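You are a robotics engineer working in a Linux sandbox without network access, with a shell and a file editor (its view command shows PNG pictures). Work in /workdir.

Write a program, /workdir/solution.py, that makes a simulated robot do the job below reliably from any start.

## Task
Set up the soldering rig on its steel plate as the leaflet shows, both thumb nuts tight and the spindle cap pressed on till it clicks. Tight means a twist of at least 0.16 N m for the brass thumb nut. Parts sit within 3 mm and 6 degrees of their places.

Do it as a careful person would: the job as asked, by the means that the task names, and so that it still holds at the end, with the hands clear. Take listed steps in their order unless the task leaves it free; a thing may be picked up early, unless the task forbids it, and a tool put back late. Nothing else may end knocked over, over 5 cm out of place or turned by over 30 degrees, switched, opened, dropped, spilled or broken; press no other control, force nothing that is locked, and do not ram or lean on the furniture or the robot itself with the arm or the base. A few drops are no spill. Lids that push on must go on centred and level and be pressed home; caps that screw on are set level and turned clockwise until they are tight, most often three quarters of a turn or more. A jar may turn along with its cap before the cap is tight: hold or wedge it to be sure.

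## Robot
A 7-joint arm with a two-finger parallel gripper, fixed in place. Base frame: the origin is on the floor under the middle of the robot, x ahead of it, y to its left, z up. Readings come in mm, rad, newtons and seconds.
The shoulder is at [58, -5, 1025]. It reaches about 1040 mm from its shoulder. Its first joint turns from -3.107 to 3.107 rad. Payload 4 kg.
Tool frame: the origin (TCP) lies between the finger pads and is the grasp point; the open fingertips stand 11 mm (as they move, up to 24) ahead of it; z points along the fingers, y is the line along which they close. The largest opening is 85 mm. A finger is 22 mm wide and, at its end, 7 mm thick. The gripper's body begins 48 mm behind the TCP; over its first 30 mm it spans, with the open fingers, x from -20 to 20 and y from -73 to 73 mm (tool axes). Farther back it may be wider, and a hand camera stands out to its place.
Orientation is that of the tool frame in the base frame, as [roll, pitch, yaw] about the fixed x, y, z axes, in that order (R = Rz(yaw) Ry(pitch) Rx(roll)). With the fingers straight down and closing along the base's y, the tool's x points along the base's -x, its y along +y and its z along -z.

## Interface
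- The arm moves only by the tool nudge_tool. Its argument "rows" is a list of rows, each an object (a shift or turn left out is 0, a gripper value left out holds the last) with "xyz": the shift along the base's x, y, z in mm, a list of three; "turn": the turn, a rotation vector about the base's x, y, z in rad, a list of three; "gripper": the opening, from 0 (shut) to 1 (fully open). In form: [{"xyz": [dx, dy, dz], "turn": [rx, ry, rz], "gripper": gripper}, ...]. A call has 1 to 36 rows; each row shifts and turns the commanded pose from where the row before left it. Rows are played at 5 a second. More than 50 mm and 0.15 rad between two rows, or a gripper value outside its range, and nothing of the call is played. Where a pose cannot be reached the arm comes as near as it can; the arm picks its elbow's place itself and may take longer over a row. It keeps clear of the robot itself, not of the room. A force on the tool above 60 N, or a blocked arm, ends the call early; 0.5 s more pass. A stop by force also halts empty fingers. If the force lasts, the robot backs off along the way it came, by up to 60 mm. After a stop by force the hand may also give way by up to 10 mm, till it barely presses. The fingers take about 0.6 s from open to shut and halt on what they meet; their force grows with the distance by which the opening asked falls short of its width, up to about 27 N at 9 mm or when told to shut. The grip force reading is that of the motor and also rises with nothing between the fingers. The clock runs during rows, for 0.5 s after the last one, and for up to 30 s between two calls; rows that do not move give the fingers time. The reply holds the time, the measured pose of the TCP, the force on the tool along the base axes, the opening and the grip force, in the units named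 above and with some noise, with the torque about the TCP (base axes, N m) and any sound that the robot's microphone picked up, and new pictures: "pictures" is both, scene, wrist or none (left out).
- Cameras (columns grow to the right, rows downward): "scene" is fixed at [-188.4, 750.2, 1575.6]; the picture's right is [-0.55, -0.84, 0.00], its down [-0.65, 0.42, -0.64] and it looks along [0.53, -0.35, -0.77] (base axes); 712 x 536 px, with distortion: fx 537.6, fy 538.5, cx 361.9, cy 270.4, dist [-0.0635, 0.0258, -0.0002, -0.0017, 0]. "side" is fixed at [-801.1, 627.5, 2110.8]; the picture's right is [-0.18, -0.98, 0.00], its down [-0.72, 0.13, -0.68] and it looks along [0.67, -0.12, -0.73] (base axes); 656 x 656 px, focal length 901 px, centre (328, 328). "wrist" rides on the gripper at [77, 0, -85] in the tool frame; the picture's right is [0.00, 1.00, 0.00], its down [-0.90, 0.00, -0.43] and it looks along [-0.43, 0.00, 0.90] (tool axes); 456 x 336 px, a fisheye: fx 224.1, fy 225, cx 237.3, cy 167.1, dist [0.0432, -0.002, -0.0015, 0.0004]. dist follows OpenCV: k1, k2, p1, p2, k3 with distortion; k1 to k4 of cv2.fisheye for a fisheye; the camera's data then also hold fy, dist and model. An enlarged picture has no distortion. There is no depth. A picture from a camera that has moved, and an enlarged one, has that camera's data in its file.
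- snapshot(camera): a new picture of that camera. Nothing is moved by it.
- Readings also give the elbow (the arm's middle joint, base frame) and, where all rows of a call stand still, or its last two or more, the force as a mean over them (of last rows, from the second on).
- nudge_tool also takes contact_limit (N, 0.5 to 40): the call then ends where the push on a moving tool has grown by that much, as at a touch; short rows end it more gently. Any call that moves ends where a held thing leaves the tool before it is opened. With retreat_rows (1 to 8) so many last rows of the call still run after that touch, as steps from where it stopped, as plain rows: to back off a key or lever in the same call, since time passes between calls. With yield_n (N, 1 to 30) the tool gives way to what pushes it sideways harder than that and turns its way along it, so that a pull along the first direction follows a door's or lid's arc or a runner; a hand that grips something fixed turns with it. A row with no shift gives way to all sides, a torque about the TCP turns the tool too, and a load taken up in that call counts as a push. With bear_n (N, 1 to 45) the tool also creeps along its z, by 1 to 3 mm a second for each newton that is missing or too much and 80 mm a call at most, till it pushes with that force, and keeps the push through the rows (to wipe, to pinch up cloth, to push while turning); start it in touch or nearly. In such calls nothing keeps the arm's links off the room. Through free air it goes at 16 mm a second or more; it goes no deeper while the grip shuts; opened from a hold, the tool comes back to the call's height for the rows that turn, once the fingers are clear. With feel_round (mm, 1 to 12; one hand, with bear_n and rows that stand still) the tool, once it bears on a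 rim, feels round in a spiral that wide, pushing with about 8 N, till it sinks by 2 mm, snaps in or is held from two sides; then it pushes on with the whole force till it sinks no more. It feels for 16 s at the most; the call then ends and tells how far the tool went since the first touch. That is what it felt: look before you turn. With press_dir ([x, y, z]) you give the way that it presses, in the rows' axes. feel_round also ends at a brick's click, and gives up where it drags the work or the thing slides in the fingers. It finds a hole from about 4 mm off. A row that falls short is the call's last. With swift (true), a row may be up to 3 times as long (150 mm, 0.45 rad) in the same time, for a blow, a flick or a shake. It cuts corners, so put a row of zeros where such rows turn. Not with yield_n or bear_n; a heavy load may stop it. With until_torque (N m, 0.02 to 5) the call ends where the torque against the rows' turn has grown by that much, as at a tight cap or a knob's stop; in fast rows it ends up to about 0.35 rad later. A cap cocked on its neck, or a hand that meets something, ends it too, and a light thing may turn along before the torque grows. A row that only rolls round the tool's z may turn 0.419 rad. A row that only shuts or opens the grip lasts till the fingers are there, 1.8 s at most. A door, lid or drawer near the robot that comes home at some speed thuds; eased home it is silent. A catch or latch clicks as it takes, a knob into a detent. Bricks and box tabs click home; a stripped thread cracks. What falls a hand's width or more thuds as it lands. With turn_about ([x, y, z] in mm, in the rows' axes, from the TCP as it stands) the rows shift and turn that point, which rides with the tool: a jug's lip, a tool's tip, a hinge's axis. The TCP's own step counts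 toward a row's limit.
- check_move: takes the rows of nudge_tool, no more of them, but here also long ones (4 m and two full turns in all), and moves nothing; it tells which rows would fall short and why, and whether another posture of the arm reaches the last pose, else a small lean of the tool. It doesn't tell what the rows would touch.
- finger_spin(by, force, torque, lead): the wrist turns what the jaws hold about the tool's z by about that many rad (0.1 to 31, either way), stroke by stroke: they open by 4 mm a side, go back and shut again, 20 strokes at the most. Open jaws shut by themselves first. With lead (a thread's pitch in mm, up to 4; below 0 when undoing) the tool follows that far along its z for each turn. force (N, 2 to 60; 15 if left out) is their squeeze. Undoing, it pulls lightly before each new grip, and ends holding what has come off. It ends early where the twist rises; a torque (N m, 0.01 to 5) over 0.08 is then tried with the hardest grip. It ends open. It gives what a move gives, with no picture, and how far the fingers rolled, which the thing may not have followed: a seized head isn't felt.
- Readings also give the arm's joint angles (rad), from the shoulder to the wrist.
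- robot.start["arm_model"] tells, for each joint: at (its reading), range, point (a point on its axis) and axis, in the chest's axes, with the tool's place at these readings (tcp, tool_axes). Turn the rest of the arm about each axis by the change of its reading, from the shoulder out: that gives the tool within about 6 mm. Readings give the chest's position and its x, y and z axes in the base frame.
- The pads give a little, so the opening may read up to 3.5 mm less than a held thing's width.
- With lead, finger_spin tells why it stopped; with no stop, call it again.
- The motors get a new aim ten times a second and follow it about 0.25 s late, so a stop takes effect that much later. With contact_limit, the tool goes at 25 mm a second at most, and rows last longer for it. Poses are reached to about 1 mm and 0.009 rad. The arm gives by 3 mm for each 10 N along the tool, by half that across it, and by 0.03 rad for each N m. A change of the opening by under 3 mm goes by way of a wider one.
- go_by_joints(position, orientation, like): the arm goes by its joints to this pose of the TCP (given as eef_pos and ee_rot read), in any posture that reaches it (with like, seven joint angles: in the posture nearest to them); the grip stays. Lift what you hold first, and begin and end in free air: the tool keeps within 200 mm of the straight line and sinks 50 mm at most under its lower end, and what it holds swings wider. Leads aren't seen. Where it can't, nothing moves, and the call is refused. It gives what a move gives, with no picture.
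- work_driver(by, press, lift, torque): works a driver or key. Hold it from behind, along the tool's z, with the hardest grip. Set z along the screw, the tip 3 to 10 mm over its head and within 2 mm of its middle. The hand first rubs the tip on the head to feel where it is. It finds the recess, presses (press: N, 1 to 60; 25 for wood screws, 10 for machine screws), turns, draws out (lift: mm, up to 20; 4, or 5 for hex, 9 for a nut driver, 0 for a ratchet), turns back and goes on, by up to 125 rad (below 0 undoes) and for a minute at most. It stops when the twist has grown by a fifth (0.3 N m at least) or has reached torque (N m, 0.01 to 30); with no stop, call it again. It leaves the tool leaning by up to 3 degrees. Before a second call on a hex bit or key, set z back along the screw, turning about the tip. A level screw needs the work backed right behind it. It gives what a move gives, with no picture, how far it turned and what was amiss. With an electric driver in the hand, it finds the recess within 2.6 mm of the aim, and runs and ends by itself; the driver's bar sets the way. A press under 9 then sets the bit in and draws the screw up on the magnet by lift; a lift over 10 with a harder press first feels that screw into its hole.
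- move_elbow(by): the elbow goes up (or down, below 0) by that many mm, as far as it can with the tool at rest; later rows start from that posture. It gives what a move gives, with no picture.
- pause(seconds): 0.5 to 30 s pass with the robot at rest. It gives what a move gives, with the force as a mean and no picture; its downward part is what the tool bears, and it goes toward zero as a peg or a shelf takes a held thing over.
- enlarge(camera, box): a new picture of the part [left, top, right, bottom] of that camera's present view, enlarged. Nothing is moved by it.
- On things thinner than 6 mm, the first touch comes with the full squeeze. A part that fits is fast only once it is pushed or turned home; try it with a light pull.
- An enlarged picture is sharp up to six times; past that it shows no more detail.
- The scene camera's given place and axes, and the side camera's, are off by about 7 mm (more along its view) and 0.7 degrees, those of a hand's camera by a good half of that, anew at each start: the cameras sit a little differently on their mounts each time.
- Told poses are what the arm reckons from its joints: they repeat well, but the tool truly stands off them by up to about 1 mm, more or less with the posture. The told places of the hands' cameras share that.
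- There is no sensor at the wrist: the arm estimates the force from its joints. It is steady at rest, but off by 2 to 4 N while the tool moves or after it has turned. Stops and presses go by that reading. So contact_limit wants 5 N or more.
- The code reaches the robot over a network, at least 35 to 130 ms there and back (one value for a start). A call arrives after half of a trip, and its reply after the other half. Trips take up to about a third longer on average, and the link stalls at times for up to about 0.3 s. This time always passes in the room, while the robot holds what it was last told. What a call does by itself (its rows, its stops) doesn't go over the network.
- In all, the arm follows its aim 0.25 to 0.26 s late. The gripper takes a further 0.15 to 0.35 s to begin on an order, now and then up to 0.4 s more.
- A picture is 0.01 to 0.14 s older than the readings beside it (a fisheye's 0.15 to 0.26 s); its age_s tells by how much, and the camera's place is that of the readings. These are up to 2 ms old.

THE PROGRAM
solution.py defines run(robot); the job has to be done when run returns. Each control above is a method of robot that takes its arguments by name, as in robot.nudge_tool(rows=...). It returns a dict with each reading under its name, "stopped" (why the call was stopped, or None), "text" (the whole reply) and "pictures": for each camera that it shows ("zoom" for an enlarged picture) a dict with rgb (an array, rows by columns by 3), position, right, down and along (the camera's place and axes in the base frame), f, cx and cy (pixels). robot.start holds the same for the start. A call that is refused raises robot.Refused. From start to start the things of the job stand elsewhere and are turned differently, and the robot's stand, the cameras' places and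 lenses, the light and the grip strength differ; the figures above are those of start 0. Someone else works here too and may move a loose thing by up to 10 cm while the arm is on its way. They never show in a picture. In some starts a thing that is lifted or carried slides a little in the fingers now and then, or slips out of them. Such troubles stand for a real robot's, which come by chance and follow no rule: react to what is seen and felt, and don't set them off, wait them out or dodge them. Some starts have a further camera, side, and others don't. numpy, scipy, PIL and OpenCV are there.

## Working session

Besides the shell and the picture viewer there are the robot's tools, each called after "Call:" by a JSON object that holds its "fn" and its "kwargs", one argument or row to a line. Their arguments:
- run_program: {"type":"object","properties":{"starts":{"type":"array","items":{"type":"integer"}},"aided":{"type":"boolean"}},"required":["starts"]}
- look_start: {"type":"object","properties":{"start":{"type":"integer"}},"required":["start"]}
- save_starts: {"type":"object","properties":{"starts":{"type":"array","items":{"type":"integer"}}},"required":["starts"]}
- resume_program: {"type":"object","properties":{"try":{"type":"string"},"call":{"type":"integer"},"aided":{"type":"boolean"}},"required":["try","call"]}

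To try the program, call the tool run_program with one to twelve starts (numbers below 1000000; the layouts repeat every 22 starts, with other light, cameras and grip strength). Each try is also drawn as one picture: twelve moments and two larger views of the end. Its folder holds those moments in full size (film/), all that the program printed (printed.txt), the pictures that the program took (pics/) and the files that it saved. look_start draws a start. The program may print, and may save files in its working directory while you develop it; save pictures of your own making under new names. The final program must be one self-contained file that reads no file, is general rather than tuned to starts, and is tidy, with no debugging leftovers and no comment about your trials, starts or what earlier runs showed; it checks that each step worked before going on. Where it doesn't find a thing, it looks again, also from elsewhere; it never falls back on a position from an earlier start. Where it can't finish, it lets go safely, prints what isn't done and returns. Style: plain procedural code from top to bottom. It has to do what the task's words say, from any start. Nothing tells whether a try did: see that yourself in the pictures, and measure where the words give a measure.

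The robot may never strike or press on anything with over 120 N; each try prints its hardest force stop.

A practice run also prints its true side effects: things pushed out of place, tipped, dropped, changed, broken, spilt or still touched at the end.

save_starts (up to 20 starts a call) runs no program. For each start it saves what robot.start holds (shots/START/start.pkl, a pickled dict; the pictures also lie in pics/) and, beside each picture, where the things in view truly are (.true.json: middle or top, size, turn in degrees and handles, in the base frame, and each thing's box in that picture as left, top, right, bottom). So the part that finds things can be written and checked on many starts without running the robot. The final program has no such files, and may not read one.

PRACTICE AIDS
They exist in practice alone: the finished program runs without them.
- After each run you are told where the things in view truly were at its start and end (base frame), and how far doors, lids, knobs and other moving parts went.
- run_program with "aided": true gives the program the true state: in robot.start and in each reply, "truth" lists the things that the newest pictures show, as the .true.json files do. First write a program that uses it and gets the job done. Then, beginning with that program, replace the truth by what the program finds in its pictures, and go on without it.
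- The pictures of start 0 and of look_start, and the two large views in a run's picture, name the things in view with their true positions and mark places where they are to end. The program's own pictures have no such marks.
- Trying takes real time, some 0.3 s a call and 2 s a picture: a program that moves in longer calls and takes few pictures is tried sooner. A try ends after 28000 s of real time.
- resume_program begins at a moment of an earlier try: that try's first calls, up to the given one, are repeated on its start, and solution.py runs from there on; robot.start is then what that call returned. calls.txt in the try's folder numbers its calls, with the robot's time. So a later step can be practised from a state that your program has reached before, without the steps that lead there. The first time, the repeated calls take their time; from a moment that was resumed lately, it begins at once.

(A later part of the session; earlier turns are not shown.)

View /tmp/a.png

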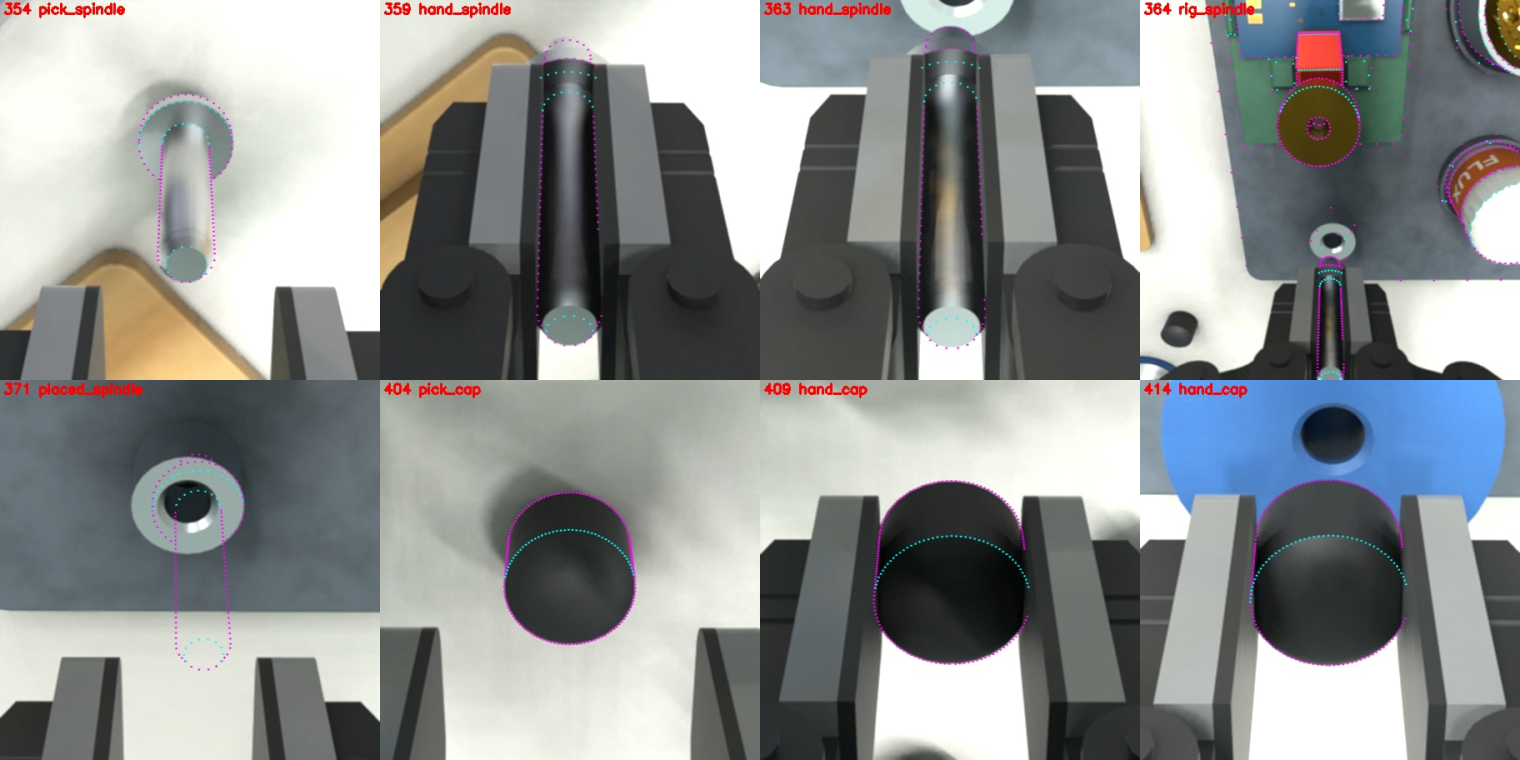

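```bash
cd /workdir; ls; cat env.sh build.sh res.sh; wc -l src/*.py; cat src/00_head.py src/05_debug.py src/10_geom.py
```

```text
__pycache__
a.txt
b.txt
base.py
build.sh
calib.pkl
d2.py
dev.py
env.sh
exp.py
lib.py
m1.py
m2.py
m3.py
mount8.npy
pics
res.sh
runs
shots
solution.py
src
start0
t1.py
t2.py
t3.py
t4.py
t5.py
t6.py
truth.py
x_exp.py
x_survey.py
export MALLOC_MMAP_THRESHOLD_=2000000000 MALLOC_TRIM_THRESHOLD_=2000000000 OMP_NUM_THREADS=1 OPENBLAS_NUM_THREADS=1; cd /workdir
#!/bin/bash
# usage: build.sh [extra files]
cd /workdir; cat src/[0-9]*.py "$@" > solution.py; python -m py_compile solution.py && wc -l solution.py
#!/bin/bash
# res.sh TRY STEP : build a solution that resumes after that step
cd /workdir; if [ "$2" = survey ]; then echo "RESUME = ('$1', 'survey')" > /tmp/x_res.py; else echo "RESUME = ('$1', $2)" > /tmp/x_res.py; fi; ./build.sh /tmp/x_res.py; grep "STATE $2\$" runs/$1/printed.txt
   31 src/00_head.py
   24 src/05_debug.py
   99 src/10_geom.py
  116 src/15_parts.py
  102 src/20_arm.py
   28 src/25_look.py
  125 src/30_fit.py
  188 src/40_find.py
  123 src/50_room.py
  174 src/55_plan.py
  139 src/60_survey.py
  110 src/70_handle.py
   79 src/80_job.py
 1338 total
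"""Sets up the soldering rig on its steel plate. Lengths are in mm, angles in rad, poses are 4x4 matrices."""
import functools
import itertools

import cv2
import numpy as np
from numpy.linalg import inv, norm
from scipy.spatial import ConvexHull
from scipy.spatial.transform import Rotation

TABLE = 740.0
SHOULDER = np.array([58.0, -5.0, 1025.0])
UPPER_ARM, FOREARM, WRIST_TO_TCP = 420.8, 314.3, 309.5
CAMERA_MOUNT = np.array([[0, -0.902257, -0.431199, 76.9], [1, 0, 0, 0],
                         [0, -0.431199, 0.902257, -84.15], [0, 0, 0, 1]])

# Tones against the bare table, as logarithms: brightness, red over green, blue over green, play in brightness.
COLOURS = {"table": (0.0, 0.0, 0.0, 0.2), "white": (-0.05, 0.01, -0.01, 0.2), "tinned": (0.0, -0.03, 0.03, 0.25),
           "grey": (-0.38, -0.03, 0.025, 0.2), "shiny": (-0.3, -0.02, 0.01, 0.5), "steel": (-0.7, -0.07, 0.09, 0.2),
           "black": (-1.3, -0.01, 0.01, 0.3), "amber": (-0.55, 0.26, -1.1, 0.25), "brass": (-0.5, 0.18, -0.85, 0.35),
           "wool": (-1.2, 0.2, -0.88, 0.35), "sponge": (-0.4, 0.13, -0.75, 0.2), "red": (-0.9, 0.93, -0.2, 0.3),
           "orange": (-0.8, 0.53, -0.5, 0.25), "green": (-0.85, -0.38, -0.18, 0.25),
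           "blue": (-0.67, -0.38, 0.35, 0.25), "laminate": (-0.55, -0.28, 0.24, 0.3), "wood": (-0.43, 0.2, -0.3, 0.25),
           "any": (0.0, 0.0, 0.0, 1.0)}

LAYER = {name: k for k, name in enumerate([*COLOURS, "ground", "busy", "edges"])}

now = {"offset": np.zeros(3), "mount error": np.eye(4)}
things = []


import pickle, time #D
np.set_printoptions(precision=2, suppress=True, linewidth=200) #D
DEBUG = dict(calls=0, shown=0) #D
def say(*a): #D
    print(f"[{DEBUG['calls']}]", *[round(float(x), 2) if isinstance(x, (float, np.floating)) else x for x in a]) #D
class Counting: #D
    def __init__(self, robot): self.robot, self.start, self.Refused = robot, robot.start, robot.Refused #D
    def __getattr__(self, name): #D
        def call(**kw): #D
            DEBUG["calls"] += 1 #D
            reply = getattr(self.robot, name)(**kw) #D
            if reply.get("stopped") or "sound" in reply["text"] or "heard" in reply["text"]: say("   >", name, reply.get("stopped"), [l for l in reply["text"].split("\n") if "sound" in l or "heard" in l]) #D
            return reply #D
        return call #D
def show(view, some, tag): #D
    im = np.ascontiguousarray(np.clip(view["rgb"][..., ::-1] * 1.3, 0, 255).astype("u1")) #D
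    for thing in some: #D
        _, px, _, w = edge_points(view, SHAPES[thing["name"]], camera(view) @ thing["pose"], 200, covers(view, [thing])) #D
        for q, ww in zip(px, w): cv2.circle(im, tuple(int(v) for v in np.round(q * 16)), 9, (255, 0, 255) if ww > .5 else (255, 255, 0), -1, cv2.LINE_AA, 4) #D
    cv2.putText(im, f"{DEBUG['calls']} {tag}", (4, 16), 0, .55, (0, 0, 255), 2) #D
    cv2.imwrite(f"d{DEBUG['calls']:04d}_{tag}.jpg", im) #D
def save_state(tag): #D
    pickle.dump((DEBUG["calls"], {k: (v.astype("f2") if k == "room" else v) for k, v in now.items()}, things), open(f"state_{tag}.pkl", "wb")); say("STATE", tag) #D
def six(T): return np.r_[T[:3, 3], np.degrees(Rotation.from_matrix(T[:3, :3]).as_rotvec())] #D
# ---------------------------------------------------------------- poses and meshes

def pose(position=(0, 0, 0), turn=(0, 0, 0)):
    """A 4x4 pose from a position and a rotation vector."""
    T = np.eye(4)
    T[:3, :3] = cv2.Rodrigues(np.array(turn, float))[0]
    T[:3, 3] = position
    return T


def flat(x, y, z, yaw=0.0):
    return pose((x, y, z), (0, 0, yaw))


def apply(T, points):
    return np.asarray(points, float) @ T[:3, :3].T + T[:3, 3]


def moved(T, shift=(0, 0, 0), turn=(0, 0, 0)):
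    """T shifted along, and turned on the spot about, the axes of its parent frame."""
    out = pose(turn=turn) @ T
    out[:3, 3] = T[:3, 3] + shift
    return out


def turn_between(A, B):
    return Rotation.from_matrix(B[:3, :3] @ A[:3, :3].T).as_rotvec()


def yaw_of(T):
    return np.arctan2(T[1, 0], T[0, 0])


def lean_of(T):
    return np.arccos(np.clip(T[2, 2], -1, 1))


def wrap(angle):
    return (angle + np.pi) % (2 * np.pi) - np.pi


def ring(a, b, r, z, x=0.0, y=0.0):
    """A level rectangle with half sides a and b and corner radius r."""
    quarter = np.repeat(np.arange(4), 9)
    angle = (quarter + np.tile(np.linspace(0, 1, 9), 4)) * np.pi / 2
    return np.c_[x + np.array([1, -1, -1, 1])[quarter] * (a - r) + r * np.cos(angle),
                 y + np.array([1, 1, -1, -1])[quarter] * (b - r) + r * np.sin(angle),
                 np.full(36, z)]


def skin(colour, rings, T=np.eye(4)):
    """Coloured triangles that join the rings, taken up the outside and down the inside."""
    colours = colour.split() if " " in colour else [colour] * (len(rings) - 1)
    out = []
    for low, high, name in zip(rings, rings[1:], colours):
        low, high = apply(T, low), apply(T, high)
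        low_next, high_next = np.roll(low, -1, 0), np.roll(high, -1, 0)
        out += [(t, name) for t in np.stack([low, low_next, high_next], 1)]
        out += [(t, name) for t in np.stack([low, high_next, high], 1)]
    return out


def lathe(colour, profile, x=0.0, y=0.0, T=np.eye(4)):
    return skin(colour, [ring(r, r, r, z, x, y) for r, z in profile], T)


def block(colour, a, b, bottom, top, x=0.0, y=0.0, r=0.0, T=np.eye(4)):
    return skin(colour, [ring(0, 0, 0, bottom, x, y), ring(a, b, r, bottom, x, y),
                         ring(a, b, r, top, x, y), ring(0, 0, 0, top, x, y)], T)


def patch(colour, a, b, r, z, x=0.0, y=0.0):
    """A flat mark on a top face, such as the mouth of a hole."""
    return skin(colour, [ring(a, b, r, z + 0.02, x, y), ring(0, 0, 0, z + 0.02, x, y)])


def mesh(triangles):
    """Faces and edges of a shape. An edge's weight says how plainly it shows as a crease."""
    tri = np.array([t for t, _ in triangles])
    colour = np.array([LAYER[c] for _, c in triangles])
    normal = np.cross(tri[:, 1] - tri[:, 0], tri[:, 2] - tri[:, 0])
    area = np.linalg.norm(normal, axis=1)
    real = area > 1e-6
    tri, colour, normal, area = tri[real], colour[real], normal[real] / area[real, None], area[real]
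    sides = {}
    for face, corners in enumerate((np.round(tri + 1e-5, 3) + 0.0).tolist()):
        for k in range(3):
            key = frozenset((tuple(corners[k]), tuple(corners[k - 1])))
            sides.setdefault(key, [tri[face, [k, k - 1]]]).append(face)
    ends = np.array([s[0] for s in sides.values()])
    faces = np.array([(s[1], s[-1]) for s in sides.values()])
    bend = (normal[faces[:, 0]] * normal[faces[:, 1]]).sum(1)
    border = (faces[:, 0] == faces[:, 1]) | (colour[faces[:, 0]] != colour[faces[:, 1]])
    keep = border | (bend < 0.9999)
    return dict(tri=tri, colour=colour, normal=normal, area=area, ends=ends[keep], faces=faces[keep],
                crease=np.where(border, 1.0, 0.35 * (bend < 0.88))[keep],
                corners=np.unique(np.round(tri.reshape(-1, 3), 2), axis=0))
```

```bash
cd /workdir; cat src/15_parts.py src/20_arm.py src/25_look.py
```

```text
# ---------------------------------------------------------------- the parts, each in its own frame, standing on z = 0

STUDS = [(-100.0, -48.0), (24.0, -48.0)]
PLATE_TOP = 10.0


def plate_shape():
    t = PLATE_TOP
    faces = block("steel", 120, 88, 0, t, r=8)
    for x, y in STUDS:
        faces += lathe("steel shiny shiny shiny", [(3, t), (3, 40), (3, 48.8), (2, 50.7), (0, 50.7)], x, y)
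    for x in (22, 54):
        faces += lathe("steel shiny shiny", [(3, t), (3, 15.5), (1.85, 17.5), (0, 17.5)], x, 72)
    for x, outer in ((-8, 26.6), (62, 20.05)):
        faces += lathe("steel", [(outer, t), (outer, 16.2), (outer - 1.3, 16.2), (outer - 3, 14.5), (outer - 3, t)], x, 22)
    faces += lathe("steel shiny shiny black", [(10, t), (10, 24.3), (5.45, 24.3), (4.25, 23.1), (4.25, t)], 86, -44)
    frame = ((30.3, 2.5, t), (30.3, 2.5, 14), (29, 1, 14), (27.5, 0, 12.5), (27.5, 0, t))
    return faces + skin("steel", [ring(a, a, r, z, -84, 22) for a, r, z in frame])


def carrier_shape():
    faces = block("green", 75, 28, 0, 5.8)
    for i in (1, -1):
        faces += patch("any", 3.6, 3.6, 3.6, 5.8, 62 * i)
        for k, (a, b, x, y) in itertools.product((1, -1), ((5, 4.5, 51.3, 11.7), (10, 1.6, 30, 26.4))):
            levels = ((a, b, 5.8), (a - 0.9, b - 0.9, 9), (0, 0, 9))
            faces += skin("green", [ring(u, v, 0, z, x * i, y * k) for u, v, z in levels])
    return faces


def board_shape():
    return (block("laminate", 46, 24.5, 0, 0.8) + block("tinned", 11, 5.5, 0.8, 2.4, -25, 14.5)
            + block("black", 7.1, 7.1, 0.8, 1.5, -25, -2) + block("tinned", 5.9, 6.4, 0.8, 2.2, 30, 12.5))


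def clamp_shape():
    nose = [ring(3, 6.95, 0, 13.7, -4.8), ring(0.95, 6.1, 0, 23, -2.85), ring(0, 0, 0, 23, -2.85)]
    return (block("red", 11.35, 6.95, 0, 7.8, 2.35) + patch("any", 3.8, 3.8, 3.8, 7.8)
            + skin("red", nose, pose(turn=(0, np.pi / 2, 0))))


def cradle_shape():
    faces = block("grey", 40, 14, 0, 7.8)
    for i in (1, -1):
        faces += patch("any", 3.6, 3.6, 3.6, 7.8, 16 * i)
        for k in (1, -1):
            foot = ring(3.05, 7, 0, 7.8, 34.15 * i, 7 * k)
            top = np.c_[foot[:, :2], 22 + 13.4 * np.abs(foot[:, 1]) / 14]
            faces += skin("grey", [foot, top, 0 * top + top.mean(0)])
    return faces


def dish_shape():
    levels = ((0, 0), (27.1, 0), (27.1, 12.5), (26.3, 12.5), (24.9, 11), (24.9, 1.9), (0, 1.9))
    return skin("grey", [ring(a, a, max(a - 21.9, 0), z) for a, z in levels])


def iron_shape():
    along = pose((0, 0, 9.5), (0, np.pi / 2, 0))
    angles = np.pi / 8 + np.arange(8) * np.pi / 4
    handle = [np.c_[r * np.cos(angles), r * np.sin(angles), np.full(8, x)]
              for r, x in ((0, -90), (7.8, -90), (10.28, -86), (10.28, 15.5), (0, 15.5))]
    front = [(9, 15.5), (5.8, 27.4), (3.2, 27.4), (3.2, 70.5), (2.2, 70.5), (0.3, 91)]
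    return skin("amber", handle, along) + lathe("black black shiny shiny shiny", front, T=along)


def fingertip(width):
    """How far the fingertips stand ahead of the TCP at this opening."""
    return np.sqrt(57.5 ** 2 - (width / 2 - 5.5) ** 2) - 32.5


def pad_shape():
    """A finger's pad: its gripping face is z = 0 and its tip is y = 0."""
    rims = [np.r_[ring(11, 18.75, 0, z, 0, 18.75)[:18], ring(11, 18.75, 5, z, 0, 18.75)[18:]] for z in (0, 1.55, 6.6)]
    return skin("black black steel steel", [ring(0, 0, 0, 0, 0, 18.75), *rims, ring(0, 0, 0, 6.6, 0, 18.75)])


def finger_shape():
    """The links that carry a pad, in the pad's frame."""
    levels = ((0, 0, 10), (13, 7.5, 10), (13, 12, 35), (13, 15.5, 48), (20, 25, 75), (0, 0, 75))
    return skin("black", [ring(a, b, 0, z, 0, -b) for a, b, z in levels], pose(turn=(-np.pi / 2, 0, 0)))


def pad_pose(width, side):
    return flat(0, 0, 0, (1 - side) * np.pi / 2) @ pose((0, width / 2 + 0.12, fingertip(width)), (-np.pi / 2, 0, 0))


SHAPES = {name: mesh(faces) for name, faces in {
    "plate": plate_shape(),
    "spacer": lathe("black", [(3.45, 1), (4.5, 0), (8, 0), (8, 18), (4.5, 18), (3.45, 17), (3.45, 1)]),
    "carrier": carrier_shape(),
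    "board": board_shape(),
    "clamp": clamp_shape(),
    "nut": lathe("brass brass brass brass brass any",
                 [(3.35, 0), (7, 0), (7, 3.3), (12, 3.3), (12, 12.7), (3.35, 12.7), (3.35, 0)]),
    "cradle": cradle_shape(),
    "dish": dish_shape(),
    "jar": lathe("white white orange white white white white",
                 [(0, 0), (16.9, 0), (16.9, 6), (16.9, 25), (16.9, 26.2), (17.3, 26.2), (17.3, 38), (0, 39.5)]),
    "tin": lathe("grey grey grey wool wool", [(0, 0), (23.1, 0), (23.1, 22.7), (21.5, 22.7), (19, 26.7), (0, 30)]),
    "sponge": block("sponge", 23.5, 23.5, 0, 16.5, r=3.8),
    "spindle": lathe("shiny", [(0, 0), (3.9, 0), (3.9, 10.2), (8, 10.2), (8, 13.4), (4, 13.4), (4, 51.3),
                               (2.85, 53.6), (0, 53.6)]),
    "spool": lathe("blue blue blue shiny blue blue blue any any",
                   [(4.6, 0), (25, 0), (25, 2.4), (21.2, 2.4), (21.2, 25.6), (25, 25.6), (25, 28), (5.5, 28),
                    (4.6, 27), (4.6, 0)]),
    "cap": lathe("black", [(0, 0), (9, 0), (9, 12), (0, 13.5)]),
    "iron": iron_shape(),
    "pad": pad_shape(),
    "finger": finger_shape()}.items()}

# How many turns about its upright bring a part onto itself; 0 for a round part.
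SYMMETRY = {"plate": 1, "spacer": 0, "carrier": 2, "board": 1, "clamp": 1, "nut": 0, "cradle": 2, "dish": 4, "jar": 0,
            "tin": 0, "sponge": 4, "spindle": 0, "spool": 0, "cap": 0, "iron": 1}


# ---------------------------------------------------------------- moving the arm

DOWN = np.diag([-1.0, 1, -1, 1])


def bearing(point):
    return np.arctan2(point[1] - SHOULDER[1], point[0] - SHOULDER[0])


def distance_out(point):
    return np.hypot(point[0] - SHOULDER[0], point[1] - SHOULDER[1])


def stance(bearing_angle, out, z, heading, tilt=0.0, roll=0.0):
    """A hand pose given round the shoulder.

    Heading is the way the camera looks, counted from straight out; tilt raises the camera's side of the hand.
    """
    return (flat(*SHOULDER[:2], 0, bearing_angle) @ flat(out, 0, z, heading)
            @ pose(turn=(0, tilt, 0)) @ pose(turn=(roll, 0, 0)) @ DOWN)


def stance_of(T):
    """The figures that stance() makes T from, with the heading in the range that the last joint covers."""
    yaw, tilt, roll = Rotation.from_matrix((T @ DOWN)[:3, :3]).as_euler("ZYX")
    way = bearing(T[:3, 3])
    return np.array([way, distance_out(T[:3, 3]), T[2, 3], (yaw - way) % (2 * np.pi) - 2 * np.pi, tilt, roll])


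def strain(hands):
    """How near these hand poses bring the arm, elbow up, to its limits: 0 is at ease, from 1 on is out of reach."""
    across, closing, along = np.moveaxis(hands[..., :3, :3], -1, 0)
    wrist = hands[..., :3, 3] - WRIST_TO_TCP * along - SHOULDER
    span = norm(wrist, axis=-1, keepdims=True)
    up = [0, 0, 1] - wrist * wrist[..., 2:] / span ** 2
    foot = np.minimum((span ** 2 + UPPER_ARM ** 2 - FOREARM ** 2) / (2 * span), UPPER_ARM)
    forearm = wrist * (1 - foot / span) - np.sqrt(UPPER_ARM ** 2 - foot ** 2) * up / norm(up, axis=-1, keepdims=True)
    hinge = np.cross(forearm, along)
    bend = np.arctan2(norm(hinge, axis=-1), (forearm * along).sum(-1))
    roll = np.arctan2((hinge * across).sum(-1), -(hinge * closing).sum(-1))
    span = span[..., 0]
    return np.max([0 * span, (span - 690) / 36, (290 - span) / 38, (bend - 1.7) / 0.25, (0.5 - bend) / 0.35,
                   (np.abs(roll) - 2.2) / 0.45], 0)


def hand_is_at(hand):
    now["hand"] = hand
    for thing in things:
        if "held" in thing:
            thing["pose"] = hand @ thing["held"]


def note(reply):
    """Keep the readings of a reply."""
    hand = pose(reply["eef_pos"] + now["offset"], Rotation.from_euler("xyz", reply["ee_rot"]).as_rotvec())
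    now.update(width=reply["width"], force=np.array(reply["ft_force"]), torque=np.array(reply["ft_torque"]),
               joints=np.array(reply["joint angles"]), stopped=reply["stopped"], text=reply["text"])
    hand_is_at(hand)
    return reply


def rows_along(poses):
    return [dict(xyz=(b - a)[:3, 3].tolist(), turn=turn_between(a, b).tolist()) for a, b in zip(poses, poses[1:])]


def straight(start, goal, step=45.0):
    shift, turn = (goal - start)[:3, 3], turn_between(start, goal)
    count = int(max(norm(shift) / step, norm(turn) / 0.13)) + 1
    return rows_along([moved(start, shift * k, turn * k) for k in np.linspace(0, 1, count + 1)])


def swing(stances, step):
    """Poses about a step apart that lead round the shoulder through these stances."""
    poses = [stance(*stances[0])]
    for a, b in zip(stances, stances[1:]):
        change = np.abs(b - a)
        far = np.hypot(change[0] * max(a[1], b[1]), norm(change[1:3]))
        count = int(max(far, 330 * norm([abs((b - a)[[0, 3]].sum()), change[4:].sum()])) / step) + 1
        poses += [stance(*(a + (b - a) * k / count)) for k in range(1, count + 1)]
    return poses


def play(robot, rows, rest=0, **options):
    """Play rows, then rest for some rows. Tells whether they ran to their end."""
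    rows = rows + [dict(xyz=[0, 0, 0])] * rest
    for first in range(0, len(rows), 36):
        if note(robot.nudge_tool(rows=rows[first:first + 36], **options))["stopped"]:
            return False
    return True


def set_opening(robot, width):
    play(robot, [dict(gripper=float(np.clip((width + 0.3) / 85.2, 0, 1)))], rest=2)


def unfold(robot, goal):
    """Go by the joints to a pose, in the posture with the elbow up."""
    like = [bearing(goal[:3, 3]), 0.5, 0, 1.3, 0, 1.3, wrap(stance_of(goal)[3] + np.pi)]
    note(robot.go_by_joints(position=(goal[:3, 3] - now["offset"]).tolist(), like=[float(q) for q in like],
                            orientation=Rotation.from_matrix(goal[:3, :3]).as_euler("xyz").tolist()))


# ---------------------------------------------------------------- taking pictures

def view_of(picture):
    told = pose(picture["position"], Rotation.from_matrix(
        np.c_[picture["right"], picture["down"], picture["along"]]).as_rotvec())
    return dict(rgb=picture["rgb"], f=picture["f"], centre=np.array([picture["cx"], picture["cy"]]),
                told=told, slopes=slopes(picture["rgb"], 1.0))


def look(robot, points):
    """An enlarged picture from the hand's camera that holds these points."""
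    lens = now["lens"]
    rays = apply(inv(now["hand"] @ CAMERA_MOUNT @ now["mount error"]), points)
    rays = rays[:, :2] / np.maximum(rays[:, 2:], 20)
    half = max(np.ptp(rays, axis=0).max() / 2, 0.17)
    window = (rays.max(0) + rays.min(0)) / 2 + half * np.stack(np.meshgrid([-1, 0, 1], [-1, 0, 1]), -1)
    matrix = np.array([[lens["f"], 0, lens["cx"]], [0, lens["fy"], lens["cy"]], [0, 0, 1]])
    u, v = cv2.fisheye.distortPoints(window, matrix, np.array(lens["dist"], float)).transpose(2, 0, 1)
    size = np.array(lens["rgb"].shape[1::-1])
    low = np.clip([u[:, 0].max(), v[0].max()], 0, size - 40)
    high = np.clip([u[:, 2].min(), v[2].min()], low + 40, size)
    view = view_of(robot.enlarge(camera="wrist", box=[int(round(b)) for b in (*low, *high)])["pictures"]["zoom"])
    view.update(hand=view["told"] @ inv(CAMERA_MOUNT), width=now["width"])
    now["offset"] = now["offset"] + (view["hand"] - now["hand"])[:3, 3]
    hand_is_at(view["hand"])
    return view
```

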